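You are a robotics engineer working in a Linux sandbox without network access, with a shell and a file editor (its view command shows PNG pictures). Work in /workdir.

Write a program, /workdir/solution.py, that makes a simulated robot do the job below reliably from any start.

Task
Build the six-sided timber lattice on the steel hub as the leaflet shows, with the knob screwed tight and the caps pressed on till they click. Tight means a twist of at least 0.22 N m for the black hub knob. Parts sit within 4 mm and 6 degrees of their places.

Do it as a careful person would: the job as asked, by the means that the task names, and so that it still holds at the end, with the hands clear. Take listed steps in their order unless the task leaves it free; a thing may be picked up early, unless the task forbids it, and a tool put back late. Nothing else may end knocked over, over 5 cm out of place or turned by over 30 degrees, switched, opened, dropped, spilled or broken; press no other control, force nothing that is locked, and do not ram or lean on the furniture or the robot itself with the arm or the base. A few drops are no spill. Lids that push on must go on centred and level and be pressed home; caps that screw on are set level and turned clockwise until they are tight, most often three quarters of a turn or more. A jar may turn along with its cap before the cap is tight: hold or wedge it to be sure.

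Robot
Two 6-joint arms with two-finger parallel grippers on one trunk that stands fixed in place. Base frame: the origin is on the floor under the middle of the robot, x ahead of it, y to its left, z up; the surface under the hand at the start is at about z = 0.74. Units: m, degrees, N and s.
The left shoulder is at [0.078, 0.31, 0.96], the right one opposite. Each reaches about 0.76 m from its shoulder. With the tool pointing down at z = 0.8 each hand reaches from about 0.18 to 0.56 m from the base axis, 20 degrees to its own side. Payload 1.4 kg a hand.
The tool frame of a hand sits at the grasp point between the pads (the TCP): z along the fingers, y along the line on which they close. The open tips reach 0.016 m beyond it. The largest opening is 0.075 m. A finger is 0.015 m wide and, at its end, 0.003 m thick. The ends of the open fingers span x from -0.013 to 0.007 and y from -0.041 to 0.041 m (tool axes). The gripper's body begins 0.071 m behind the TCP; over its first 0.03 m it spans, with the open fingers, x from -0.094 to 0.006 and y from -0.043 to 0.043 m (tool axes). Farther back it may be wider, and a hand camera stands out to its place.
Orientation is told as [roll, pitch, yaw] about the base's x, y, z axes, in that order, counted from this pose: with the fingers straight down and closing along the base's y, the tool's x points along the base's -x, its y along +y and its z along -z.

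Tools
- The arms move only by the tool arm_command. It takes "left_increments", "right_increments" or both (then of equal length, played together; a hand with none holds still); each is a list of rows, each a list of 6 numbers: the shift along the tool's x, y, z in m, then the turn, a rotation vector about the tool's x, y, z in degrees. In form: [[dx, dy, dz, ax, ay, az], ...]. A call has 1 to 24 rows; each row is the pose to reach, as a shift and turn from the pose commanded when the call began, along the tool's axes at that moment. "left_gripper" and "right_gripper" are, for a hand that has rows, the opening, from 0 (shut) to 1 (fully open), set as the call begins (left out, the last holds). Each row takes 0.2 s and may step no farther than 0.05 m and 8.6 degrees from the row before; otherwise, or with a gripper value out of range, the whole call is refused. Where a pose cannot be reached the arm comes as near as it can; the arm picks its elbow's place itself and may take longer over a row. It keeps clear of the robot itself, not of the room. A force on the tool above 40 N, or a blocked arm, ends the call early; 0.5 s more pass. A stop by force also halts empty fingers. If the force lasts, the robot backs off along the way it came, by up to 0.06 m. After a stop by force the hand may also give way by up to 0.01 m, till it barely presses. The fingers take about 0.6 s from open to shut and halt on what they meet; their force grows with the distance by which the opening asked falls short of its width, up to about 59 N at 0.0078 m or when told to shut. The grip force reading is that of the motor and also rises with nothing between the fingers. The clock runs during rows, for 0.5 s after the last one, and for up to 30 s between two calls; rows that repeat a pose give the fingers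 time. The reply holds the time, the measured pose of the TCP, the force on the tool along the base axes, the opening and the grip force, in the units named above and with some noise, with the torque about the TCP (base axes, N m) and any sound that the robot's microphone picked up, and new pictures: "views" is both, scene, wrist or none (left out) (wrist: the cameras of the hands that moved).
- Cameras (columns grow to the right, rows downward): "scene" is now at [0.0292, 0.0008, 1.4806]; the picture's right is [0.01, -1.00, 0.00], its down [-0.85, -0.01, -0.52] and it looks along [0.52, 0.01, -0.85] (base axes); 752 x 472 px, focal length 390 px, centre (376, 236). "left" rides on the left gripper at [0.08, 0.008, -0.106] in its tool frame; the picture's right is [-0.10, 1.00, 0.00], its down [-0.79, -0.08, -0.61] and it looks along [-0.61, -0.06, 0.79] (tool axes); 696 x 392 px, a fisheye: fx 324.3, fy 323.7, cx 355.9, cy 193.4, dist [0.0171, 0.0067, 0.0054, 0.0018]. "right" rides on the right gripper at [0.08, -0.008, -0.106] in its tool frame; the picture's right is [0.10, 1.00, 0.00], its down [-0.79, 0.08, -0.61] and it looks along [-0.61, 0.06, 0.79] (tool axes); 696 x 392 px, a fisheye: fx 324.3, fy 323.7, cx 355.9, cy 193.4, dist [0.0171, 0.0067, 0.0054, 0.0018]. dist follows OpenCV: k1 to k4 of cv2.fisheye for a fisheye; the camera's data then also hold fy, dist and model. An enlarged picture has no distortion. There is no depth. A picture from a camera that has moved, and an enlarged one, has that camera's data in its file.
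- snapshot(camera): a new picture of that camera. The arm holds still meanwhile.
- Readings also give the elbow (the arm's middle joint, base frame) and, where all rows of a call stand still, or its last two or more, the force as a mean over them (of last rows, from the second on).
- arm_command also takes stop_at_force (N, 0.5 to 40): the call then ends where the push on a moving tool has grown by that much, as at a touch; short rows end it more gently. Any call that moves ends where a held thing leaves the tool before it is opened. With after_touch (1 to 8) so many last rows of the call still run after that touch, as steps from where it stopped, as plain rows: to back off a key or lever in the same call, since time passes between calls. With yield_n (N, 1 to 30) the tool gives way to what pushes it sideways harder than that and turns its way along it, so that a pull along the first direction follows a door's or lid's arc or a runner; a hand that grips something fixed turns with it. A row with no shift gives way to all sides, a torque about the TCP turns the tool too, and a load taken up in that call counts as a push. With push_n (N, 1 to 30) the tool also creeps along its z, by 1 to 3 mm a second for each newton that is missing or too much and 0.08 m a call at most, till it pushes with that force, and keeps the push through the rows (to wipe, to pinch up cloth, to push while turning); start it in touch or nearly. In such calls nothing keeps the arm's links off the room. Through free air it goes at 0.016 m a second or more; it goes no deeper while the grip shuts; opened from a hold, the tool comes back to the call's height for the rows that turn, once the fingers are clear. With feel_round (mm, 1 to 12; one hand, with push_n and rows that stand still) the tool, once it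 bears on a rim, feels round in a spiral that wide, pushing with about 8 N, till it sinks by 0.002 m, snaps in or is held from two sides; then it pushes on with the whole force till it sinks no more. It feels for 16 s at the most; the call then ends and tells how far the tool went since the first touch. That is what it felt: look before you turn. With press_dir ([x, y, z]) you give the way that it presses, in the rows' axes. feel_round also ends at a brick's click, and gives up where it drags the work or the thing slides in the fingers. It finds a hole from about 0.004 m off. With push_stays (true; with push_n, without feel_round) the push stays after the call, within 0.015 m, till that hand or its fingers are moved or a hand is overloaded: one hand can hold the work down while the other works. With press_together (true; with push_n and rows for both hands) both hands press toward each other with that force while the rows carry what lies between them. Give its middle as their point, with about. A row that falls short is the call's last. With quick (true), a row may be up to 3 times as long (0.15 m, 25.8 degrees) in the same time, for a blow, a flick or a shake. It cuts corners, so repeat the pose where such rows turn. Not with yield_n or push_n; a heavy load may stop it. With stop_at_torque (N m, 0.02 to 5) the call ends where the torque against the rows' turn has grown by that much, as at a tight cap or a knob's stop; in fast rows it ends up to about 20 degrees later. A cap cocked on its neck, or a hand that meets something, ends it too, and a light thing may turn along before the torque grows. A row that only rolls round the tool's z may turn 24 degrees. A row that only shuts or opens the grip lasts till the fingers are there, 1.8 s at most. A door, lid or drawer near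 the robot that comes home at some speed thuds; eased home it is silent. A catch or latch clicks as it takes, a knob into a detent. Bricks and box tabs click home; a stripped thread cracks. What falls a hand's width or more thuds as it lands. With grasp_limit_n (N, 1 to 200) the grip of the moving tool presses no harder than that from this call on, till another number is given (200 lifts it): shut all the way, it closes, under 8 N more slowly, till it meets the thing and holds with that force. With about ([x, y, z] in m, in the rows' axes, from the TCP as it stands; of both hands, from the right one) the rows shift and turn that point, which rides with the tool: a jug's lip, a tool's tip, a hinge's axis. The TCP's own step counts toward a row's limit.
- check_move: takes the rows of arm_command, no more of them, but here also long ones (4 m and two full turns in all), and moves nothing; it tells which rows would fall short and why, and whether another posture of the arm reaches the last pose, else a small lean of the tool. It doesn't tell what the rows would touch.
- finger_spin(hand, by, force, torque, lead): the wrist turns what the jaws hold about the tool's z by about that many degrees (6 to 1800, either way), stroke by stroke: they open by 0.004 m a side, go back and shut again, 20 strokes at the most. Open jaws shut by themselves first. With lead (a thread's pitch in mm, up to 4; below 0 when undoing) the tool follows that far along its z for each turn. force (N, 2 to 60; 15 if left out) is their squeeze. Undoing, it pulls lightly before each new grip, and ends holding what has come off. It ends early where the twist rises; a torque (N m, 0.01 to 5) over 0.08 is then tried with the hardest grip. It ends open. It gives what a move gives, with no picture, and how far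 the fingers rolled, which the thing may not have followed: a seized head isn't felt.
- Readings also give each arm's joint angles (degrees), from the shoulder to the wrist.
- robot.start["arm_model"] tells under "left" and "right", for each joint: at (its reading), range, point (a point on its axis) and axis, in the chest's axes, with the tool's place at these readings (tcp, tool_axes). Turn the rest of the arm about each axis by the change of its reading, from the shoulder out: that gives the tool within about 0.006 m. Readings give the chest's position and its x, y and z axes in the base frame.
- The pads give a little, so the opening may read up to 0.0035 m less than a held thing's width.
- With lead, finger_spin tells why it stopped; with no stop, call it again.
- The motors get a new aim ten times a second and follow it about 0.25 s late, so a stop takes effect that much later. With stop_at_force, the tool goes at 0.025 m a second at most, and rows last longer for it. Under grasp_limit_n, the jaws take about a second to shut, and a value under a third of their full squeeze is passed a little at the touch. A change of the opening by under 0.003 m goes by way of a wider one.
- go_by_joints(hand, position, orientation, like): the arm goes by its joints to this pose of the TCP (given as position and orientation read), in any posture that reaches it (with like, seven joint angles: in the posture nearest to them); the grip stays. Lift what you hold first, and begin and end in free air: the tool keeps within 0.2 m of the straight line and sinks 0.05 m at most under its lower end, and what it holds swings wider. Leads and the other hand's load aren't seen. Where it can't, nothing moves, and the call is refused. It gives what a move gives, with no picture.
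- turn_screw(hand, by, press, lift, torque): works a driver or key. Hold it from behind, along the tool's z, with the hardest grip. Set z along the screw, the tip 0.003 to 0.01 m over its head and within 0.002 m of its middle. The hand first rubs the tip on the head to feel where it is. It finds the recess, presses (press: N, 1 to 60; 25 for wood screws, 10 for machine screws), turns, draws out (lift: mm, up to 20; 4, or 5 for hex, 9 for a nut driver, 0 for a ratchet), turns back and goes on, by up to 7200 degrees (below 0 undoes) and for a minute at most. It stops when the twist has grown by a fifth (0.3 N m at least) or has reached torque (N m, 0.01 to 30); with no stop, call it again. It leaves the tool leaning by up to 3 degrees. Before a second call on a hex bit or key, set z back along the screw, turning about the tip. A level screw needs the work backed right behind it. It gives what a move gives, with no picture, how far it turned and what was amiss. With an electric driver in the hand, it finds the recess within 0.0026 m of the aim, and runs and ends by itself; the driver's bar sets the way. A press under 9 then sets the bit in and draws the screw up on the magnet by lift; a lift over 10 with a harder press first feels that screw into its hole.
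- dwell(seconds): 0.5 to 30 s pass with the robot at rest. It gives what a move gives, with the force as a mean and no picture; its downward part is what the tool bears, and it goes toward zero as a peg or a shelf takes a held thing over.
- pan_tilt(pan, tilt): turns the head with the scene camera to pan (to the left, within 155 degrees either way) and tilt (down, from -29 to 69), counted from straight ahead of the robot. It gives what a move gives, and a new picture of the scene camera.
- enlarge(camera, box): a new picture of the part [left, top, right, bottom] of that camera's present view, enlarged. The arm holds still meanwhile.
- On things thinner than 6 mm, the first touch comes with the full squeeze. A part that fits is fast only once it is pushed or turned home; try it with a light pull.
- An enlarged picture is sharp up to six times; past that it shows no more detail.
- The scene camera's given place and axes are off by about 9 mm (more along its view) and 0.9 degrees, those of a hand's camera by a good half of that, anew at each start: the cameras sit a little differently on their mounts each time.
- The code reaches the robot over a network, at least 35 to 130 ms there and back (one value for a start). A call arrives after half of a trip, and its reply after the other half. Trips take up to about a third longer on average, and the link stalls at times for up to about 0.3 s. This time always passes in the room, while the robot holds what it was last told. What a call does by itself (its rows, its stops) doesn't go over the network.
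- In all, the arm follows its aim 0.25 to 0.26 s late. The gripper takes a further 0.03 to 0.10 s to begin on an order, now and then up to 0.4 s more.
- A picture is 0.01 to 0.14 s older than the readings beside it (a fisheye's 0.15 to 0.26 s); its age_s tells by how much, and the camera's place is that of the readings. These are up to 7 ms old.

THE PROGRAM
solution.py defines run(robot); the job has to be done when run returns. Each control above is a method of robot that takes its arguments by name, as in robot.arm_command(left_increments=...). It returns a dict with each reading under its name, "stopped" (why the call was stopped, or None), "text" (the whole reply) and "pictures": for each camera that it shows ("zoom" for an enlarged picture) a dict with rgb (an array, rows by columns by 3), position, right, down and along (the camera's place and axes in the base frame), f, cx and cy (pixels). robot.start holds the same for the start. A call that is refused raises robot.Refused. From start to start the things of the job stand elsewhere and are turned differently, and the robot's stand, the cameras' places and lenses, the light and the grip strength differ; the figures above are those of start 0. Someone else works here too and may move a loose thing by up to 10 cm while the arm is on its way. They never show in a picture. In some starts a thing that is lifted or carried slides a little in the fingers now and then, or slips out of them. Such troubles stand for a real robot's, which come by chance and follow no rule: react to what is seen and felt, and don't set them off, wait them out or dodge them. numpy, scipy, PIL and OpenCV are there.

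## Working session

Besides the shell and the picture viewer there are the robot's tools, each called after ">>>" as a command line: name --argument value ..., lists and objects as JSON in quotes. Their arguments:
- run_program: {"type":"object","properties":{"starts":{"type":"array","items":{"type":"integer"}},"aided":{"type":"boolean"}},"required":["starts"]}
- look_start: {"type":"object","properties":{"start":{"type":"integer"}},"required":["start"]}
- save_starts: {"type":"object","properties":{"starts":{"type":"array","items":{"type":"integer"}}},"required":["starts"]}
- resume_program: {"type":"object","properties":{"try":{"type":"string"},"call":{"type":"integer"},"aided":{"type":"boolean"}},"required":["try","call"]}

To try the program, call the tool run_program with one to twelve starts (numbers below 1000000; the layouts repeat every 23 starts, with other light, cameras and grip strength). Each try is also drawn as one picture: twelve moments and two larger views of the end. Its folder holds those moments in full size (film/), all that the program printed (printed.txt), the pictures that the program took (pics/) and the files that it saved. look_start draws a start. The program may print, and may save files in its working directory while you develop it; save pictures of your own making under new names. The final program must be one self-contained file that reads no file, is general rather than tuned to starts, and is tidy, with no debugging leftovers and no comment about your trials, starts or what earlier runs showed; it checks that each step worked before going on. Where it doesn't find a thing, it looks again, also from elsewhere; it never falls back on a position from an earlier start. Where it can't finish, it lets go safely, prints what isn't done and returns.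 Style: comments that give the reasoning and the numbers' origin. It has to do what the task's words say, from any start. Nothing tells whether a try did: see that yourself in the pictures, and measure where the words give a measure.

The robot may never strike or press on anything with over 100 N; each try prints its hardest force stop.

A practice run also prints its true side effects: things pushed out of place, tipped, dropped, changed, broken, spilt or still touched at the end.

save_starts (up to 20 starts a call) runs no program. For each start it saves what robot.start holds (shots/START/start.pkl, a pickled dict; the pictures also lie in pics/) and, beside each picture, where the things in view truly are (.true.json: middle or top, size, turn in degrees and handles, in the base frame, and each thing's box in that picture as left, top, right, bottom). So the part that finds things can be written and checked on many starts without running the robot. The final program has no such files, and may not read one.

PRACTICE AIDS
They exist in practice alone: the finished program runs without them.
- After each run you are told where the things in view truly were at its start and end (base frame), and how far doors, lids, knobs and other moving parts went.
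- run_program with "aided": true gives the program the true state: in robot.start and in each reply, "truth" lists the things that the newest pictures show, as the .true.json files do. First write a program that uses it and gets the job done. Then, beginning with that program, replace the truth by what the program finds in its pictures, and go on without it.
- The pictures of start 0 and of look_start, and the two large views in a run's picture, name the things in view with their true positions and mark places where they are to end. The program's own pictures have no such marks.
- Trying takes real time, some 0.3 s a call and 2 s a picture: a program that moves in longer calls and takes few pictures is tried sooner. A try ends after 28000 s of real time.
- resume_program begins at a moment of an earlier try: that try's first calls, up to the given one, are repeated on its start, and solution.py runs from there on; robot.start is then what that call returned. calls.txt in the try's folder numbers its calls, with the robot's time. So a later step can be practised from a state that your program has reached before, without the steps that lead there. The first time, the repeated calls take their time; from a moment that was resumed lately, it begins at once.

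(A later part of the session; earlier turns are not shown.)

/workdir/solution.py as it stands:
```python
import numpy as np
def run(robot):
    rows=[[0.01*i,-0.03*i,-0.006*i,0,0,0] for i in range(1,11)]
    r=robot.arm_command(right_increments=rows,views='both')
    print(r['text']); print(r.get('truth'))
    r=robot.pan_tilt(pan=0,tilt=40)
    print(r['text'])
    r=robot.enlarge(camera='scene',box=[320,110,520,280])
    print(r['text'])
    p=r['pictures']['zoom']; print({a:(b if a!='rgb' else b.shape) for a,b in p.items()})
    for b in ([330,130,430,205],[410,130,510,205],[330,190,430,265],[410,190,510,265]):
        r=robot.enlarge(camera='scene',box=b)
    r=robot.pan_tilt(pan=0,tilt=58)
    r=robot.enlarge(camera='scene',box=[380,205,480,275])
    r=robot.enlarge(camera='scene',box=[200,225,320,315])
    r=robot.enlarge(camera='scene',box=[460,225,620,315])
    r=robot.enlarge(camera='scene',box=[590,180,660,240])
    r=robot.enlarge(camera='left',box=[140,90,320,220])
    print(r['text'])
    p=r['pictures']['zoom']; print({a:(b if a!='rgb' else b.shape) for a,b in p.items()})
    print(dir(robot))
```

```bash
mkdir -p /workdir/dev && cd /workdir/dev && cat > base0.py <<'EOF'
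import numpy as np, pickle, time
from scipy.spatial.transform import Rotation as Ro
np.set_printoptions(precision=4,suppress=True,linewidth=170)
R_DOWN=np.diag([-1.,1,-1])
def pose(R,p):
    T=np.eye(4);T[:3,:3]=R;T[:3,3]=p;return T
def inv(T):
    return pose(T[:3,:3].T,-T[:3,:3].T@T[:3,3])
def rpy(r,p,y): return Ro.from_euler('xyz',[r,p,y],degrees=True).as_matrix()
def tool(p,yaw=0,pitch=0,roll=0): return pose(rpy(roll,pitch,yaw)@R_DOWN,p)
class Bot:
    def __init__(s,robot):
        s.robot=robot;s.r=robot.start;s.log=[];s.n=0;s.last=dict(robot.start)
        s.rec('start',{},robot.start)
    def rec(s,name,kw,r):
        d={k:v for k,v in r.items() if k!='pictures'}
        d['pictures']={c:{k:v for k,v in p.items() if k!='rgb'} for c,p in r.get('pictures',{}).items()}
        s.log.append((s.n,name,kw,d))
    def call(s,name,**kw):
        r=getattr(s.robot,name)(**kw);s.n+=1
        s.last.update(r);s.rec(name,kw,r);return r
    def save(s): pickle.dump(s.log,open('log.pkl','wb'))
    def T(s,h): return pose(rpy(*s.last[h+'_orientation'])@R_DOWN,s.last[h+'_position'])
    def rows(s,h,T,step=.03,ang=7.,base=None):
        D=inv(s.T(h) if base is None else base)@T
        rv=Ro.from_matrix(D[:3,:3]).as_rotvec(degrees=True)
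        n=int(max(1,np.ceil(np.linalg.norm(D[:3,3])/step),np.ceil(np.linalg.norm(rv)/ang)))
        return [list(map(float,np.r_[D[:3,3],rv]*k/n)) for k in range(1,n+1)]
    def move(s,h,T,step=.04,grip=None,hold=0,**kw):
        while True:
            rows=s.rows(h,T,step)
            a={h+'_increments':(rows+[rows[-1]]*hold)[:24]}
            if grip is not None: a[h+'_gripper']=grip
            r=s.call('arm_command',**a,**kw)
            if len(rows)<=24 or r['stopped']: return r
    def goto(s,h,T,n=2,**kw):
        for i in range(n): r=s.move(h,T,**kw)
        return r
    def grip(s,h,g,**kw):
        return s.call('arm_command',**{h+'_increments':[[0]*6],h+'_gripper':g},**kw)
    def brief(s,h,tag=''):
        l=s.last
        print(s.n,tag,'t',l['time'],l[h+'_position'],l[h+'_orientation'],'F',l[h+'_wrist_force'],'M',l[h+'_torque'],'op',l[h+'_opening'],l[h+'_finger_force'],l.get('stopped'))
    def extra(s,r):
        for ln in r['text'].split('\n'):
            if not ln.startswith(('time','left_','right_','chest','head pan')) and 'joints allow' not in ln: print('   >',ln)
def truth(r,name): return [t for t in r['truth'] if name in t['name']]
EOF
cat > e1.py <<'EOF'
def run(robot):
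    b=Bot(robot)
    try:
        t0=time.time()
        hub=np.array(truth(robot.start,'hub')[0]['centre'])
        b.move('right',tool([.22,-.42,1.0]))
        r=b.call('pan_tilt',pan=0,tilt=58)
        h='left'
        # views of the hub
        for yaw,dz,d in((0,.16,0.02),(0,.10,0.0),(-50,.10,0.0),(50,.10,0),(0,.07,0)):
            T=tool(np.r_[hub[:2]+rpy(0,0,yaw)[:2,0]*d,.74+dz],yaw)
            for i in range(3):
                r=b.move(h,T);b.brief(h,'hubview');b.extra(r)
            b.call('snapshot',camera=h)
            r=b.call('enlarge',camera=h,box=[240,60,470,290])
        print('real',time.time()-t0)
        # small steps
        for ax in range(3):
            for d in (.001,.001,.001,.001,-.001,-.001,-.001,-.001,-.001,-.001,.002):
                row=[0.]*6;row[ax]=d
                r=b.call('arm_command',left_increments=[row]);b.brief(h,'step %d %.3f'%(ax,d))
            r=b.call('dwell',seconds=2);b.brief(h,'dwell')
        print('real',time.time()-t0)
        # try to lift the hub by its stud
        r=b.goto(h,tool(np.r_[hub[:2],.81]),grip=.4);b.brief(h)
        b.call('snapshot',camera=h)
        r=b.goto(h,tool(np.r_[hub[:2],.783]),step=.01);b.brief(h);b.extra(r)
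        b.call('snapshot',camera=h)
        r=b.grip(h,0);b.brief(h,'shut');b.extra(r)
        b.call('snapshot',camera=h)
        r=b.move(h,tool(np.r_[hub[:2],.82]),step=.005,hold=3,views='both');b.brief(h,'lift');b.extra(r);print(truth(r,'hub'))
        r=b.move(h,tool(np.r_[hub[:2],.783]),step=.005,hold=3,views='both');b.brief(h,'down');b.extra(r);print(truth(r,'hub'))
        r=b.grip(h,0.6)
        r=b.move(h,tool(np.r_[hub[:2],.86]),views='both')
        print('real',time.time()-t0)
    finally: b.save()
EOF
cat base0.py e1.py > ../solution.py
```

```text
(no output)
```

>>> run_program --starts '[1]' --aided true

```text
start 1: the program ran to its end; ended at 74 s after 75 calls; force stops 0; side effects: none; picture: runs/004_start1/film.png
truly, at the start (base frame, m): steel hub middle [0.37, 0.112, 0.76], turned 160.0 degrees; dark spoke middle [0.385, 0.256, 0.77], turned -11.0 degrees; dark spoke middle [0.325, 0.432, 0.77], turned 86.0 degrees; dark spoke middle [0.708, 0.408, 0.77], turned 179.0 degrees; dark spoke middle [0.405, 0.368, 0.77], turned -117.0 degrees; dark spoke middle [0.547, 0.32, 0.77], turned 17.0 degrees; dark spoke middle [0.595, 0.507, 0.77], turned 70.0 degrees; pale lath middle [0.552, 0.0, 0.745], turned 176.0 degrees; pale lath middle [0.275, -0.127, 0.745], turned -97.0 degrees; pale lath middle [0.359, -0.079, 0.745], turned -96.0 degrees; pale lath middle [0.421, -0.167, 0.745], turned -93.0 degrees; pale lath middle [0.562, -0.165, 0.745], turned -138.0 degrees; pale lath middle [0.58, -0.325, 0.745], turned 172.0 degrees; orange pin cap middle [0.277, 0.594, 0.748], turned -1.0 degrees; orange pin cap middle [0.23, 0.353, 0.748], turned 93.0 degrees; orange pin cap middle [0.33, 0.583, 0.748], turned 102.0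 degrees
truly, at the end (base frame, m): steel hub middle [0.371, 0.127, 0.76], turned 160.0 degrees; dark spoke middle [0.385, 0.256, 0.77], turned -11.0 degrees; dark spoke middle [0.325, 0.432, 0.77], turned 86.0 degrees; dark spoke middle [0.708, 0.408, 0.77], turned 179.0 degrees; dark spoke middle [0.405, 0.368, 0.77], turned -117.0 degrees; dark spoke middle [0.547, 0.32, 0.77], turned 17.0 degrees; dark spoke middle [0.595, 0.507, 0.77], turned 70.0 degrees; pale lath middle [0.552, 0.0, 0.745], turned 176.0 degrees; pale lath middle [0.275, -0.127, 0.745], turned -97.0 degrees; pale lath middle [0.359, -0.079, 0.745], turned -96.0 degrees; pale lath middle [0.421, -0.167, 0.745], turned -93.0 degrees; pale lath middle [0.562, -0.165, 0.745], turned -138.0 degrees; pale lath middle [0.58, -0.325, 0.745], turned 172.0 degrees; orange pin cap middle [0.277, 0.594, 0.748], turned -1.0 degrees; orange pin cap middle [0.23, 0.353, 0.748], turned 93.0 degrees; orange pin cap middle [0.33, 0.583, 0.748], turned 102.0 degrees
0.1127, 0.8082] [0.1, 0.4, -0.4] F [0.4, 0.2, 0.6] M [-0.01, 0.0, -0.01] op 0.0752 0.1 None
52 step 2 0.001 t 50.0 [0.3698, 0.1127, 0.8081] [0.1, 0.4, -0.4] F [0.9, 0.6, 0.3] M [0.01, 0.01, -0.01] op 0.0752 0.0 None
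53 step 2 0.001 t 50.8 [0.3698, 0.1122, 0.8077] [0.1, 0.4, -0.4] F [0.7, -1.2, -0.3] M [-0.01, 0.06, 0.01] op 0.0752 0.1 None
54 step 2 0.001 t 51.6 [0.3699, 0.1133, 0.807] [0.1, 0.4, -0.3] F [-3.8, 1.3, 1.6] M [0.0, 0.03, 0.03] op 0.0752 0.1 None
55 step 2 0.001 t 52.4 [0.3698, 0.1124, 0.8066] [0.1, 0.3, -0.4] F [0.6, -0.1, 0.3] M [0.01, 0.0, -0.01] op 0.0752 0.1 None
56 step 2 -0.001 t 53.2 [0.3693, 0.1123, 0.8065] [0.1, 0.3, -0.5] F [-1.9, 1.2, 0.5] M [-0.04, -0.02, -0.04] op 0.0752 0.1 None
57 step 2 -0.001 t 54.1 [0.3696, 0.1126, 0.8067] [0.1, 0.3, -0.4] F [-1.0, 0.1, -0.9] M [0.01, 0.01, -0.04] op 0.0752 0.0 None
58 step 2 -0.001 t 54.9 [0.3693, 0.1123, 0.8069] [0.1, 0.4, -0.5] F [0.4, -0.3, 0.0] M [-0.04, -0.02, 0.0] op 0.0752 0.1 None
59 step 2 -0.001 t 55.7 [0.3688, 0.1128, 0.8071] [0.2, 0.5, -0.4] F [-1.0, 0.3, -0.1] M [0.03, -0.02, -0.05] op 0.0752 0.1 None
60 step 2 -0.001 t 56.5 [0.3687, 0.1124, 0.8073] [0.2, 0.4, -0.5] F [0.3, -0.3, -0.6] M [0.0, -0.04, 0.01] op 0.0752 0.1 None
61 step 2 -0.001 t 57.4 [0.3681, 0.1125, 0.8078] [0.2, 0.6, -0.5] F [1.5, -1.0, -2.0] M [0.0, -0.06, 0.01] op 0.0752 0.1 None
62 step 2 0.002 t 58.2 [0.3692, 0.1136, 0.8073] [0.2, 0.5, -0.3] F [0.6, 0.1, -0.5] M [0.02, 0.02, 0.03] op 0.0752 0.0 None
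63 dwell t 60.8 [0.3689, 0.1129, 0.8072] [0.2, 0.5, -0.4] F [-0.4, 0.7, 0.0] M [0.01, -0.04, 0.01] op 0.0752 0.0 None
real 70.55962991714478
65  t 63.0 [0.3705, 0.1119, 0.8104] [0.0, -0.1, 0.1] F [0.7, -1.4, -0.3] M [0.0, 0.01, 0.05] op 0.0304 0.1 None
68  t 65.2 [0.3707, 0.1115, 0.7841] [-0.1, -0.3, -0.1] F [0.0, 0.1, 1.3] M [0.01, 0.02, 0.0] op 0.0304 0.3 None
70 shut t 66.3 [0.3712, 0.1049, 0.7841] [-2.3, -0.1, 0.1] F [-0.3, -1.9, 1.4] M [0.24, -0.01, -0.02] op 0.0072 50.6 None
72 lift t 69.2 [0.3691, 0.1187, 0.8006] [2.5, 0.5, -0.1] F [0.1, -0.2, -7.1] M [-0.09, -0.06, 0.03] op 0.0071 50.7 None
[{'name': 'steel hub', 'centre': [0.368, 0.131, 0.776], 'size': [0.1, 0.1, 0.041], 'yaw': 160.0, 'tilt': 4, 'foot_top_z': [0.752, 0.801]}]
73 down t 71.3 [0.3715, 0.1134, 0.7913] [0.5, -0.8, -0.2] F [0.9, -0.4, -5.3] M [0.01, -0.02, 0.02] op 0.0071 51.0 None
[{'name': 'steel hub', 'centre': [0.371, 0.126, 0.766], 'size': [0.1, 0.1, 0.041], 'yaw': 160.0, 'tilt': 2, 'foot_top_z': [0.744, 0.788]}]
real 94.65088725090027
```

```bash
cd /workdir; cat runs/004_start1/printed.txt | cut -c1-150 | head -45; ls runs/004_start1 runs/004_start1/pics | grep -v json | tr '\n' ' '
cat > dev/mont.py <<'EOF'
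import sys
from PIL import Image, ImageDraw
def mont(files,cols,out,w=None):
    ims=[Image.open(f).convert('RGB') for f in files]
    if w: ims=[i.resize((w,int(i.height*w/i.width)),Image.LANCZOS) for i in ims]
    W=max(i.width for i in ims);H=max(i.height for i in ims)
    M=Image.new('RGB',(W*cols,H*((len(ims)+cols-1)//cols)))
    for k,(i,f) in enumerate(zip(ims,files)):
        ImageDraw.Draw(i).text((3,3),f.split('/')[-1],fill=(255,255,0));M.paste(i,((k%cols)*W,(k//cols)*H))
    M.save(out)
if __name__=='__main__': mont(sys.argv[3:],int(sys.argv[1]),'/tmp/m.png',int(sys.argv[2]) or None)
EOF
python3 dev/mont.py 2 0 runs/004_start1/pics/0{1,2,6,7}?_left.png
```

```text
3 hubview t 6.8 [0.3918, 0.1097, 0.9015] [-0.6, -0.4, 0.1] F [-5.8, 2.3, -2.1] M [0.0, -0.01, -0.04] op 0.0752 0.0 None
4 hubview t 7.6 [0.3898, 0.1136, 0.9004] [0.4, 0.3, 0.2] F [-1.4, -0.1, 1.5] M [-0.04, -0.01, -0.02] op 0.0752 0.0 None
5 hubview t 8.4 [0.39, 0.1125, 0.8997] [0.2, 0.2, 0.0] F [0.8, -0.4, -0.1] M [0.03, 0.01, 0.03] op 0.0752 0.1 None
8 hubview t 9.7 [0.3692, 0.113, 0.8365] [0.2, 0.4, -0.1] F [3.3, -1.2, -0.3] M [0.03, 0.03, -0.04] op 0.0752 0.1 None
9 hubview t 10.6 [0.3696, 0.1119, 0.8404] [0.0, -0.3, -0.1] F [1.4, -0.8, -0.8] M [0.01, -0.02, 0.0] op 0.0752 0.1 None
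10 hubview t 11.4 [0.369, 0.1127, 0.8402] [0.1, 0.0, -0.1] F [-4.8, 3.6, -0.2] M [-0.05, -0.05, 0.01] op 0.0752 0.0 None
13 hubview t 13.9 [0.3722, 0.1117, 0.8407] [-0.1, -0.3, -49.2] F [3.0, -1.2, -0.5] M [-0.02, 0.02, 0.04] op 0.0752 0.1 None
14 hubview t 14.7 [0.37, 0.111, 0.8396] [-0.2, -0.1, -50.0] F [1.8, -0.8, -0.1] M [0.02, 0.04, 0.05] op 0.0752 0.0 None
15 hubview t 15.6 [0.3686, 0.1115, 0.8389] [0.2, 0.3, -50.2] F [0.4, 0.3, -0.3] M [-0.03, 0.01, 0.01] op 0.0752 0.0 None
18 hubview t 19.6 [0.3688, 0.112, 0.8392] [0.1, 0.0, 49.0] F [-3.2, 1.8, -0.2] M [-0.07, -0.06, -0.01] op 0.0752 0.1 None
19 hubview t 20.5 [0.3708, 0.1131, 0.8402] [0.0, 0.0, 49.9] F [1.7, 0.0, -0.3] M [0.03, 0.0, 0.0] op 0.0752 0.1 None
20 hubview t 21.3 [0.3708, 0.1128, 0.8403] [0.0, 0.0, 50.0] F [0.8, -0.7, 0.7] M [0.02, 0.01, -0.02] op 0.0752 0.1 None
23 hubview t 23.9 [0.3697, 0.1114, 0.814] [-0.2, -0.2, 0.9] F [-3.0, 2.3, 0.7] M [-0.02, -0.06, 0.05] op 0.0752 0.1 None
24 hubview t 24.7 [0.3715, 0.1105, 0.8108] [-0.3, -0.5, 0.0] F [-3.6, 2.9, 1.1] M [-0.01, 0.05, -0.02] op 0.0752 0.0 None
25 hubview t 25.5 [0.369, 0.1129, 0.8091] [0.1, 0.3, -0.3] F [-1.0, 0.4, 0.4] M [0.02, -0.01, 0.01] op 0.0752 0.0 None
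real 40.761037826538086
28 step 0 0.001 t 26.6 [0.3692, 0.1127, 0.8093] [0.1, 0.2, -0.3] F [0.1, -0.7, -1.0] M [0.0, -0.01, 0.02] op 0.0752 0.1 None
29 step 0 0.001 t 27.4 [0.3689, 0.1125, 0.8092] [0.1, 0.2, -0.3] F [1.3, -0.5, 0.8] M [0.0, 0.0, 0.02] op 0.0752 0.0 None
30 step 0 0.001 t 28.3 [0.3666, 0.113, 0.8081] [0.2, 0.5, -0.3] F [0.9, -0.4, 0.5] M [0.0, 0.0, -0.04] op 0.0752 0.1 None
31 step 0 0.001 t 29.1 [0.3651, 0.1129, 0.8072] [0.3, 0.7, -0.4] F [1.9, -0.6, 0.3] M [0.01, 0.01, 0.01] op 0.0752 0.1 None
32 step 0 -0.001 t 29.9 [0.3649, 0.1134, 0.807] [0.3, 0.8, -0.4] F [-0.8, 0.9, -1.3] M [0.01, 0.03, 0.02] op 0.0752 0.1 None
33 step 0 -0.001 t 30.7 [0.3656, 0.1134, 0.8073] [0.3, 0.7, -0.4] F [0.0, 0.9, -0.8] M [-0.04, 0.04, 0.01] op 0.0752 0.0 None
34 step 0 -0.001 t 31.6 [0.3664, 0.1133, 0.8076] [0.2, 0.5, -0.3] F [-1.2, 0.5, 0.2] M [-0.01, 0.0, 0.07] op 0.0752 0.0 None
35 step 0 -0.001 t 32.4 [0.3681, 0.1124, 0.8085] [0.1, 0.3, -0.3] F [-2.2, 1.6, 0.4] M [-0.01, 0.02, -0.01] op 0.0752 0.0 None
36 step 0 -0.001 t 33.2 [0.3692, 0.1123, 0.8083] [0.1, 0.2, -0.3] F [-1.3, 0.6, 0.6] M [0.0, -0.02, -0.01] op 0.0752 0.1 None
37 step 0 -0.001 t 34.0 [0.3711, 0.1117, 0.8083] [0.1, 0.2, -0.3] F [-2.1, 2.0, 0.0] M [-0.03, -0.05, 0.03] op 0.0752 0.1 None
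38 step 0 0.002 t 34.9 [0.3706, 0.1118, 0.808] [0.1, 0.3, -0.4] F [1.5, -0.6, 0.3] M [0.04, 0.02, 0.0] op 0.0752 0.0 None
39 dwell t 37.5 [0.3702, 0.1119, 0.8079] [0.1, 0.3, -0.4] F [0.8, -0.1, -0.3] M [0.02, 0.05, -0.01] op 0.0752 0.1 None
40 step 1 0.001 t 38.3 [0.3696, 0.1134, 0.8074] [0.2, 0.5, -0.4] F [-0.2, -0.9, -0.8] M [0.0, -0.03, 0.05] op 0.0752 0.1 None
41 step 1 0.001 t 39.1 [0.3694, 0.1137, 0.807] [0.2, 0.5, -0.4] F [1.3, -0.5, -0.3] M [0.05, 0.07, 0.04] op 0.0752 0.2 None
42 step 1 0.001 t 40.0 [0.369, 0.1146, 0.807] [0.2, 0.6, -0.4] F [0.1, -1.0, -0.3] M [0.01, -0.01, 0.02] op 0.0752 0.0 None
43 step 1 0.001 t 40.8 [0.3687, 0.1157, 0.8064] [0.3, 0.7, -0.5] F [1.6, -1.5, 0.1] M [0.05, 0.03, -0.01] op 0.0752 0.0 None
44 step 1 -0.001 t 41.6 [0.3683, 0.1155, 0.8063] [0.3, 0.8, -0.5] F [-0.9, -0.1, -0.6] M [-0.02, -0.01, 0.03] op 0.0752 0.0 None
45 step 1 -0.001 t 42.4 [0.3685, 0.1153, 0.8062] [0.3, 0.7, -0.5] F [0.1, -0.1, 0.0] M [-0.01, 0.0, 0.02] op 0.0752 0.0 None
46 step 1 -0.001 t 43.2 [0.3679, 0.1145, 0.8063] [0.3, 0.7, -0.6] F [0.3, -0.2, 1.2] M [-0.01, 0.0, -0.01] op 0.0752 0.0 None
47 step 1 -0.001 t 44.1 [0.3688, 0.1136, 0.8074] [0.2, 0.6, -0.6] F [-0.8, 0.3, -0.8] M [-0.04, -0.01, -0.02] op 0.0752 0.0 None
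48 step 1 -0.001 t 44.9 [0.3688, 0.113, 0.8074] [0.2, 0.6, -0.5] F [-0.7, 0.9, -0.6] M [-0.04, 0.01, -0.05] op 0.0752 0.0 None
49 step 1 -0.001 t 45.7 [0.3695, 0.1118, 0.808] [0.2, 0.4, -0.5] F [-2.2, 1.5, 0.8] M [-0.01, -0.01, -0.01] op 0.0752 0.0 None
50 step 1 0.002 t 46.5 [0.3703, 0.1129, 0.808] [0.1, 0.4, -0.3] F [0.1, -0.1, 0.8] M [0.04, 0.01, -0.01] op 0.0752 0.1 None
51 dwell t 49.1 [0.3698, 0.1127, 0.8082] [0.1, 0.4, -0.4] F [0.4, 0.2, 0.6] M [-0.01, 0.0, -0.01] op 0.0752 0.1 None
52 step 2 0.001 t 50.0 [0.3698, 0.1127, 0.8081] [0.1, 0.4, -0.4] F [0.9, 0.6, 0.3] M [0.01, 0.01, -0.01] op 0.0752 0.0 None
53 step 2 0.001 t 50.8 [0.3698, 0.1122, 0.8077] [0.1, 0.4, -0.4] F [0.7, -1.2, -0.3] M [-0.01, 0.06, 0.01] op 0.0752 0.1 None
54 step 2 0.001 t 51.6 [0.3699, 0.1133, 0.807] [0.1, 0.4, -0.3] F [-3.8, 1.3, 1.6] M [0.0, 0.03, 0.03] op 0.0752 0.1 None
55 step 2 0.001 t 52.4 [0.3698, 0.1124, 0.8066] [0.1, 0.3, -0.4] F [0.6, -0.1, 0.3] M [0.01, 0.0, -0.01] op 0.0752 0.1 None
56 step 2 -0.001 t 53.2 [0.3693, 0.1123, 0.8065] [0.1, 0.3, -0.5] F [-1.9, 1.2, 0.5] M [-0.04, -0.02, -0.04] op 0.0752 0.1 None
runs/004_start1: calls.txt film film.png log.pkl pics printed.txt solution.py  runs/004_start1/pics: 000_left.png 000_right.png 000_scene.png 002_scene.png 006_left.png 007_zoom.png 012_left.png 013_zoom.png 018_left.png 019_zoom.png 024_left.png 025_zoom.png 029_left.png 030_zoom.png 076_left.png 079_left.png 082_left.png 083_left.png 083_scene.png 084_left.png 084_scene.png 086_left.png 086_scene.png Traceback (most recent call last):
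  File "/workdir/dev/mont.py", line 11, in <module>
    if __name__=='__main__': mont(sys.argv[3:],int(sys.argv[1]),'/tmp/m.png',int(sys.argv[2]) or None)
                             ~~~~^^^^^^^^^^^^^^^^^^^^^^^^^^^^^^^^^^^^^^^^^^^^^^^^^^^^^^^^^^^^^^^^^^^^^
  File "/workdir/dev/mont.py", line 4, in mont
    ims=[Image.open(f).convert('RGB') for f in files]
         ~~~~~~~~~~^^^
    fp = builtins.open(filename, "rb")
FileNotFoundError: [Errno 2] No such file or directory: 'runs/004_start1/pics/06?_left.png'
```

View /tmp/m.png

```text
The path /tmp/m.png does not exist. Please provide a valid path.
```

```bash
cd /workdir; P=runs/004_start1/pics; python3 dev/mont.py 2 0 $P/006_left.png $P/012_left.png $P/018_left.png $P/029_left.png $P/079_left.png $P/082_left.png; grep -n -E "snap|enl" runs/004_start1/calls.txt; cp /tmp/m.png /tmp/m1.png;  python3 dev/mont.py 2 0 $P/007_zoom.png $P/013_zoom.png $P/025_zoom.png $P/030_zoom.png
```

```text
6:6 8.5 s snapshot
7:7 8.7 s enlarge
11:11 11.5 s snapshot
12:12 11.6 s enlarge
16:16 15.8 s snapshot
17:17 15.9 s enlarge
21:21 21.4 s snapshot
22:22 21.5 s enlarge
26:26 25.6 s snapshot
27:27 25.8 s enlarge
66:66 63.1 s snapshot
69:69 65.3 s snapshot
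71:71 66.4 s snapshot
```

View /tmp/m1.png

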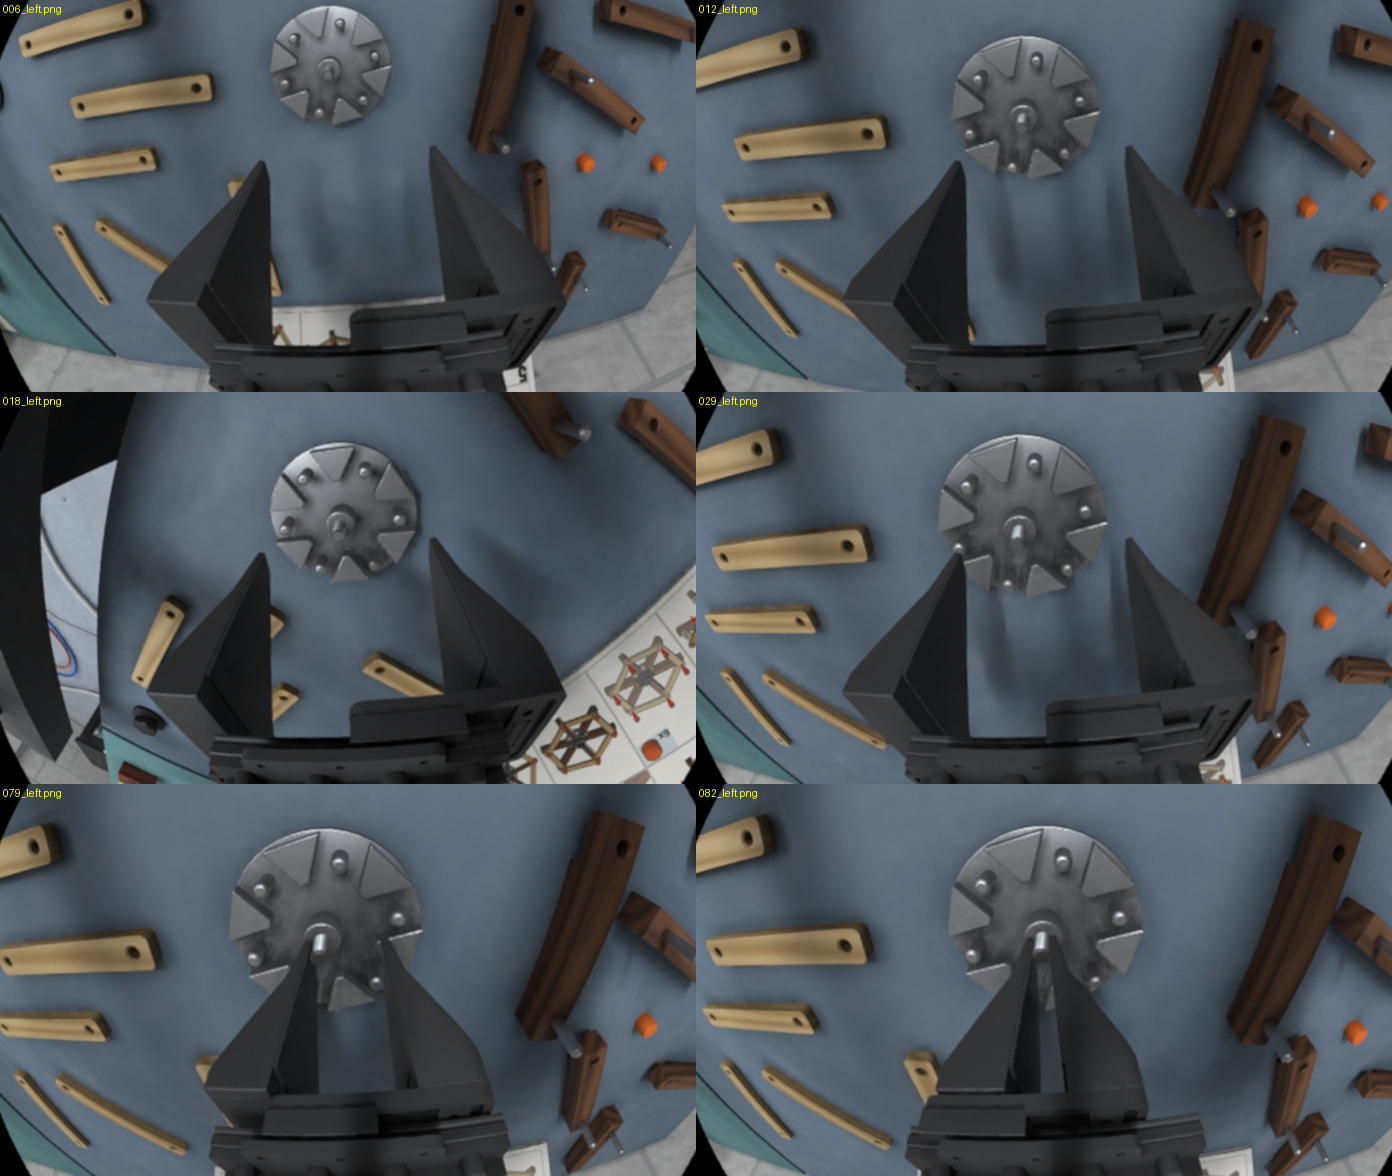

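View /tmp/m.png

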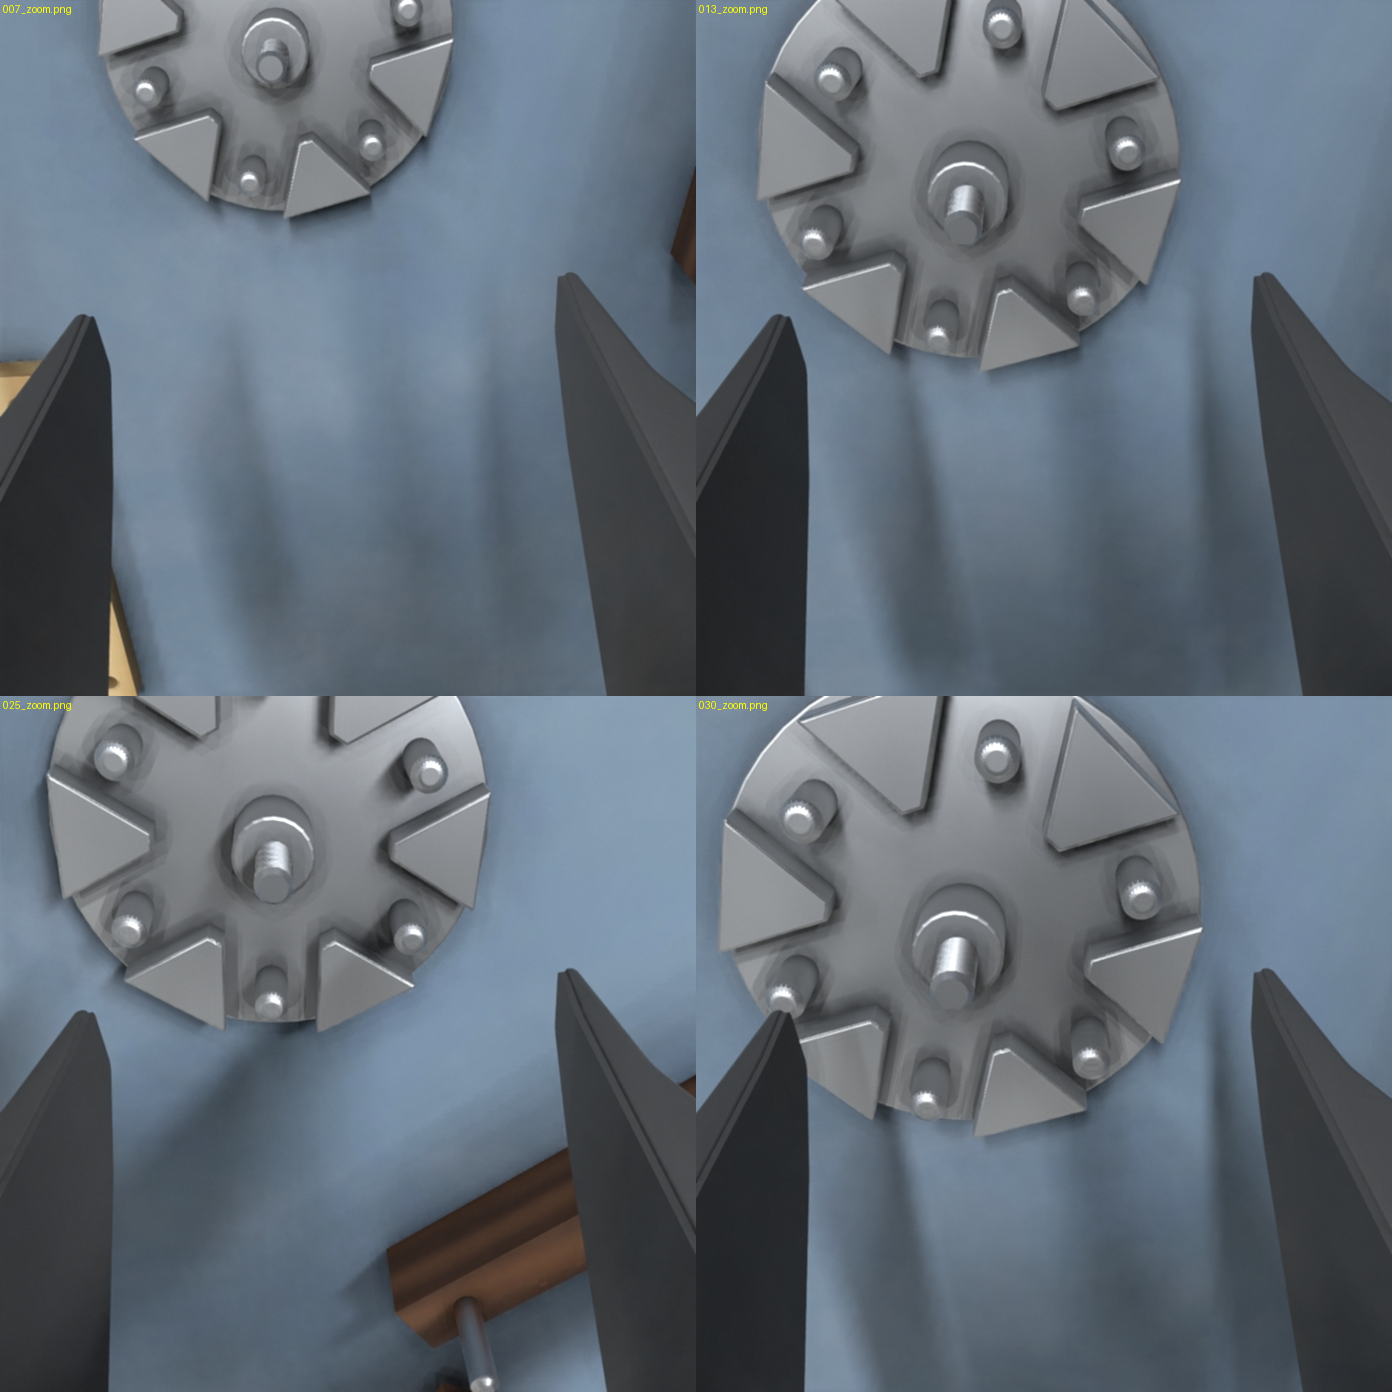

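```bash
cd /workdir/dev && cat >> base0.py <<'EOF'
def shoot(b,h,boxes=(),tag=''):
    import cv2
    out=[b.call('snapshot',camera=h)['pictures'][h]]+[b.call('enlarge',camera=h,box=list(x))['pictures']['zoom'] for x in boxes]
    if not hasattr(b,'shots'): b.shots=[]
    k=len(b.shots)
    for i,p in enumerate(out): cv2.imwrite('v%03d_%d.png'%(k,i),p['rgb'][...,::-1])
    b.shots.append(dict(h=h,tag=tag,last={a:c for a,c in b.last.items() if a not in('pictures','text')},cams=[{a:c for a,c in p.items() if a!='rgb'} for p in out]))
    pickle.dump(b.shots,open('shots.pkl','wb'))
    return out
def aim(target,dist,yaw,elev,row=110):
    # tool pose whose camera sees target at this distance, looking elev degrees off the vertical
    a=np.radians(37.7)+(row-193.4)/323.7
    pt=np.array([.08,0,-.106])+dist*np.array([-np.sin(a),0,np.cos(a)])
    R=rpy(0,np.degrees(a)-elev,yaw)@R_DOWN
    return pose(R,np.array(target)-R@pt)
EOF
cat > e2.py <<'EOF'
def run(robot):
    b=Bot(robot)
    try:
        b.move('right',tool([.22,-.42,1.0]))
        b.move('left',tool([.22,.42,1.0]))
        b.call('pan_tilt',pan=0,tilt=58)
        shoot(b,'scene',[(130,40,400,240),(370,40,640,240),(130,180,400,380),(370,180,640,380)])
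        def view(h,t,dist,yaw,elev,half,tag,row=100):
            T=aim(t,dist,yaw,elev,row)
            if T[2,3]<.825: print('low',tag,T[2,3]);T[2,3]=.825
            r=b.goto(h,T,n=2);b.brief(h,tag);b.extra(r)
            shoot(b,h,[(350-half,max(0,row-half),350+half,max(0,row-half)+2*half)],tag)
        hub=[.37,.112,.755]
        for yaw,el in((0,15),(0,45),(-70,15),(-70,50),(50,15),(50,45)): view('left',hub,.24,yaw,el,100,'hub')
        sp=[.325,.432,.765]
        for yaw,el in((0,10),(0,50),(-50,30),(86,15),(86,45),(130,50),(-80,20)): view('left',sp,.25,yaw,el,125,'spoke',120)
        for yaw,el in((0,10),(0,50),(90,45)): view('left',[.33,.583,.748],.22,yaw,el,60,'cap')
        for p,yaw in(((.5,.3,.88),0),((.5,.3,.88),80),((.5,.3,.88),-80),((.45,.55,.88),30),((.28,.3,.88),0),((.28,.3,.88),90),((.28,.3,.88),-90),((.25,.15,.88),-40),((.35,0,.88),-45),((.35,0,.88),-135),((.35,0,.88),40),((.27,-.1,.86),-60),((.35,.3,.98),0)):
            r=b.goto('left',tool(p,yaw));b.brief('left','cal');b.extra(r);shoot(b,'left',tag='cal')
        for p,yaw,pi in(((.6,.35,.86),0,-30),((.66,.4,.86),10,-55),((.55,.15,.86),-20,-30)):
            r=b.goto('left',tool(p,yaw,pi));b.brief('left','cal');b.extra(r);shoot(b,'left',tag='cal')
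        b.move('left',tool([.22,.42,1.0]))
        for yaw,el in((0,10),(0,50),(84,15),(84,45),(-50,30)): view('right',[.359,-.079,.745],.25,yaw,el,135,'lath',120)
        for yaw,el in((0,10),(0,55),(70,45),(-70,35)): view('right',[.285,-.345,.75],.22,yaw,el,80,'knob')
        for p,yaw in(((.5,-.2,.88),0),((.5,-.2,.88),80),((.5,-.2,.88),-80),((.45,-.35,.88),-30),((.28,-.2,.88),0),((.28,-.2,.88),90),((.28,-.2,.88),-90),((.25,-.1,.88),40),((.35,0,.88),45),((.35,0,.88),135),((.35,0,.88),-40),((.27,.1,.86),60),((.35,-.2,.98),0)):
            r=b.goto('right',tool(p,yaw));b.brief('right','cal');b.extra(r);shoot(b,'right',tag='cal')
        for p,yaw,pi in(((.6,-.25,.86),0,-30),((.62,-.2,.86),10,-55),((.55,-.05,.86),20,-30)):
            r=b.goto('right',tool(p,yaw,pi));b.brief('right','cal');b.extra(r);shoot(b,'right',tag='cal')
        b.move('right',tool([.3,-.3,.9]))
        for g in(1,.6,.3,0):
            b.grip('right',g);shoot(b,'right',[(230,90,470,330)],tag='fingers')
    finally: b.save()
EOF
cat base0.py e2.py > ../solution.py
```

```text
(no output)
```

>>> run_program --starts '[1]' --aided true

```text
start 1: the program ran to its end; ended at 248 s after 223 calls; force stops 0; side effects: none; picture: runs/005_start1/film.png
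truly, at the start (base frame, m): steel hub middle [0.37, 0.112, 0.76], turned 160.0 degrees; dark spoke middle [0.385, 0.256, 0.77], turned -11.0 degrees; dark spoke middle [0.325, 0.432, 0.77], turned 86.0 degrees; dark spoke middle [0.708, 0.408, 0.77], turned 179.0 degrees; dark spoke middle [0.405, 0.368, 0.77], turned -117.0 degrees; dark spoke middle [0.547, 0.32, 0.77], turned 17.0 degrees; dark spoke middle [0.595, 0.507, 0.77], turned 70.0 degrees; pale lath middle [0.552, 0.0, 0.745], turned 176.0 degrees; pale lath middle [0.275, -0.127, 0.745], turned -97.0 degrees; pale lath middle [0.359, -0.079, 0.745], turned -96.0 degrees; pale lath middle [0.421, -0.167, 0.745], turned -93.0 degrees; pale lath middle [0.562, -0.165, 0.745], turned -138.0 degrees; pale lath middle [0.58, -0.325, 0.745], turned 172.0 degrees; orange pin cap middle [0.277, 0.594, 0.748], turned -1.0 degrees; orange pin cap middle [0.23, 0.353, 0.748], turned 93.0 degrees; orange pin cap middle [0.33, 0.583, 0.748], turned 102.0 degrees
truly, at the end (base frame, m): steel hub middle [0.37, 0.112, 0.76], turned 160.0 degrees; dark spoke middle [0.385, 0.256, 0.77], turned -11.0 degrees; dark spoke middle [0.325, 0.432, 0.77], turned 86.0 degrees; dark spoke middle [0.708, 0.408, 0.77], turned 179.0 degrees; dark spoke middle [0.405, 0.368, 0.77], turned -117.0 degrees; dark spoke middle [0.547, 0.32, 0.77], turned 17.0 degrees; dark spoke middle [0.595, 0.507, 0.77], turned 70.0 degrees; pale lath middle [0.552, 0.0, 0.745], turned 176.0 degrees; pale lath middle [0.275, -0.127, 0.745], turned -97.0 degrees; pale lath middle [0.359, -0.079, 0.745], turned -96.0 degrees; pale lath middle [0.421, -0.167, 0.745], turned -93.0 degrees; pale lath middle [0.562, -0.165, 0.745], turned -138.0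 degrees; pale lath middle [0.58, -0.325, 0.745], turned 172.0 degrees; orange pin cap middle [0.277, 0.594, 0.748], turned -1.0 degrees; orange pin cap middle [0.23, 0.353, 0.748], turned 93.0 degrees; orange pin cap middle [0.33, 0.583, 0.748], turned 102.0 degrees
 0.01, -0.03] op 0.0751 0.1 None
   > right hand out of reach, approached as far as the arm can: row 1 (row 1: the arm would meet the robot's body; short by 0.006 m and 4.0 degrees)
154 knob t 168.7 [0.2721, -0.3819, 0.8401] [0.1, -23.8, 70.0] F [-1.0, 1.5, 0.5] M [-0.01, 0.01, 0.0] op 0.0751 0.2 None
158 knob t 174.7 [0.2769, -0.3229, 0.8463] [-0.2, -13.9, -70.4] F [0.0, -0.2, -0.1] M [-0.01, -0.03, 0.02] op 0.0751 0.0 None
162 cal t 178.7 [0.5007, -0.2006, 0.8806] [-0.1, -0.1, 0.3] F [-3.7, -1.3, -0.9] M [-0.03, -0.05, -0.05] op 0.0751 0.1 None
165 cal t 182.7 [0.4994, -0.1993, 0.8806] [0.0, -0.2, 80.2] F [8.4, 1.3, 0.6] M [0.02, 0.08, -0.05] op 0.0751 0.1 None
168 cal t 188.9 [0.4997, -0.2012, 0.8796] [0.0, 0.0, -79.9] F [2.2, 0.3, 0.6] M [0.03, 0.01, 0.03] op 0.0751 0.1 None
171 cal t 192.2 [0.45, -0.35, 0.8819] [0.1, -0.4, -29.9] F [-2.2, 0.5, -0.7] M [0.0, 0.0, -0.03] op 0.0751 0.2 None
174 cal t 195.1 [0.279, -0.1996, 0.8799] [0.3, 0.0, -0.3] F [3.3, 0.4, -0.2] M [0.03, 0.02, 0.03] op 0.0751 0.0 None
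177 cal t 199.5 [0.2806, -0.1992, 0.8796] [0.1, 0.3, 90.2] F [0.3, 0.2, -0.5] M [0.03, 0.0, -0.01] op 0.0751 0.0 None
181 cal t 203.9 [0.279, -0.1954, 0.8812] [-0.1, 0.6, 152.8] F [2.3, 2.0, 0.5] M [0.01, 0.0, -0.04] op 0.0751 0.2 None
   > right hand out of reach, approached as far as the arm can: row 1 (row 1: joint 6 at its end (1 is at the shoulder); short by 0.001 m and 7.0 degrees)
184 cal t 208.9 [0.249, -0.1007, 0.8796] [0.1, 0.1, 40.0] F [-0.7, -0.9, -0.7] M [-0.03, -0.05, 0.0] op 0.0751 0.2 None
187 cal t 211.4 [0.3519, 0.0001, 0.8813] [0.1, -0.2, 45.0] F [3.1, 3.6, 1.5] M [-0.04, -0.01, -0.05] op 0.0751 0.1 None
190 cal t 215.6 [0.349, -0.0001, 0.8794] [0.2, 0.0, 135.3] F [3.0, 3.0, 0.9] M [0.02, 0.01, -0.05] op 0.0751 0.1 None
194 cal t 223.2 [0.3502, -0.0016, 0.8803] [-0.1, 0.1, -40.3] F [-0.6, 0.2, -1.4] M [0.02, -0.01, -0.01] op 0.0751 0.0 None
197 cal t 227.9 [0.2714, 0.1002, 0.8616] [-0.1, -0.2, 60.0] F [1.1, 2.8, 1.6] M [-0.04, 0.0, -0.03] op 0.0751 0.1 None
200 cal t 231.4 [0.3511, -0.201, 0.9807] [-0.1, 0.0, -0.1] F [1.6, 1.1, 0.2] M [0.01, 0.03, 0.01] op 0.0751 0.1 None
203 cal t 234.6 [0.6024, -0.2502, 0.8602] [-0.1, -30.3, 0.0] F [-8.5, -1.3, -0.7] M [0.03, -0.07, -0.04] op 0.0751 0.2 None
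206 cal t 237.1 [0.6194, -0.2002, 0.8608] [-0.2, -55.3, 10.2] F [5.0, 1.5, -0.5] M [-0.01, 0.08, 0.01] op 0.0751 0.1 None
209 cal t 239.9 [0.5495, -0.0477, 0.861] [0.1, -30.2, 20.2] F [-2.5, -1.3, 0.0] M [-0.02, -0.03, -0.02] op 0.0751 0.2 None
```

```bash
cd /workdir; grep -E ">|low" -B1 runs/005_start1/printed.txt | cut -c1-190; ls runs/005_start1 | tr '\n' ' '; P=runs/005_start1; python3 dev/mont.py 3 600 $P/v00[2468]_1.png $P/v01[1256]_1.png $P/v009_1.png
```

```text
54 spoke t 49.9 [0.3672, 0.377, 0.8664] [0.2, -25.0, 124.4] F [-1.5, -0.3, -0.6] M [0.01, -0.02, 0.03] op 0.0752 0.1 None
   > left hand out of reach, approached as far as the arm can: row 1 (row 1: joint 6 at its end (1 is at the shoulder); short by 0.007 m and 5.0 degrees)
58 spoke t 51.9 [0.367, 0.3782, 0.8665] [0.3, -24.8, 124.7] F [-0.9, -1.0, -0.2] M [0.01, -0.02, 0.0] op 0.0752 0.1 None
   > left hand out of reach, approached as far as the arm can: row 1 (row 1: joint 6 at its end (1 is at the shoulder); short by 0.002 m and 7.0 degrees)
--
83 cal t 84.7 [0.4799, 0.5666, 0.8656] [0.3, -8.0, 29.5] F [6.6, 4.5, -3.3] M [0.48, -0.74, -0.03] op 0.0752 0.1 None
   > left hand out of reach, approached as far as the arm can: row 1 (row 1: joint 4 at its end (1 is at the shoulder); short by 0.011 m and 3.0 degrees)
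--
93 cal t 96.4 [0.2792, 0.3031, 0.8801] [-0.2, 0.2, 128.8] F [0.4, 1.1, -0.4] M [0.01, 0.02, 0.0] op 0.0752 0.1 None
   > left hand out of reach, approached as far as the arm can: row 1 (row 1: joint 6 at its end (1 is at the shoulder); short by 0.001 m and 6.0 degrees)
--
150 knob t 164.8 [0.2414, -0.3465, 0.8324] [0.0, -26.7, 0.4] F [0.1, 0.0, 0.5] M [-0.03, 0.01, -0.03] op 0.0751 0.1 None
   > right hand out of reach, approached as far as the arm can: row 1 (row 1: the arm would meet the robot's body; short by 0.006 m and 4.0 degrees)
--
181 cal t 203.9 [0.279, -0.1954, 0.8812] [-0.1, 0.6, 152.8] F [2.3, 2.0, 0.5] M [0.01, 0.0, -0.04] op 0.0751 0.2 None
   > right hand out of reach, approached as far as the arm can: row 1 (row 1: joint 6 at its end (1 is at the shoulder); short by 0.001 m and 7.0 degrees)
calls.txt film film.png log.pkl pics printed.txt shots.pkl solution.py v000_0.png v000_1.png v000_2.png v000_3.png v000_4.png v001_0.png v001_1.png v002_0.png v002_1.png v003_0.png v003_1.png v004_0.png v004_1.png v005_0.png v005_1.png v006_0.png v006_1.png v007_0.png v007_1.png v008_0.png v008_1.png v009_0.png v009_1.png v010_0.png v010_1.png v011_0.png v011_1.png v012_0.png v012_1.png v013_0.png v013_1.png v014_0.png v014_1.png v015_0.png v015_1.png v016_0.png v016_1.png v017_0.png v018_0.png v019_0.png v020_0.png v021_0.png v022_0.png v023_0.png v024_0.png v025_0.png v026_0.png v027_0.png v028_0.png v029_0.png v030_0.png v031_0.png v032_0.png v033_0.png v033_1.png v034_0.png v034_1.png v035_0.png v035_1.png v036_0.png v036_1.png v037_0.png v037_1.png v038_0.png v038_1.png v039_0.png v039_1.png v040_0.png v040_1.png v041_0.png v041_1.png v042_0.png v043_0.png v044_0.png v045_0.png v046_0.png v047_0.png v048_0.png v049_0.png v050_0.png v051_0.png v052_0.png v053_0.png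 v054_0.png v055_0.png v056_0.png v057_0.png v058_0.png v058_1.png v059_0.png v059_1.png v060_0.png v060_1.png v061_0.png v061_1.png 
```

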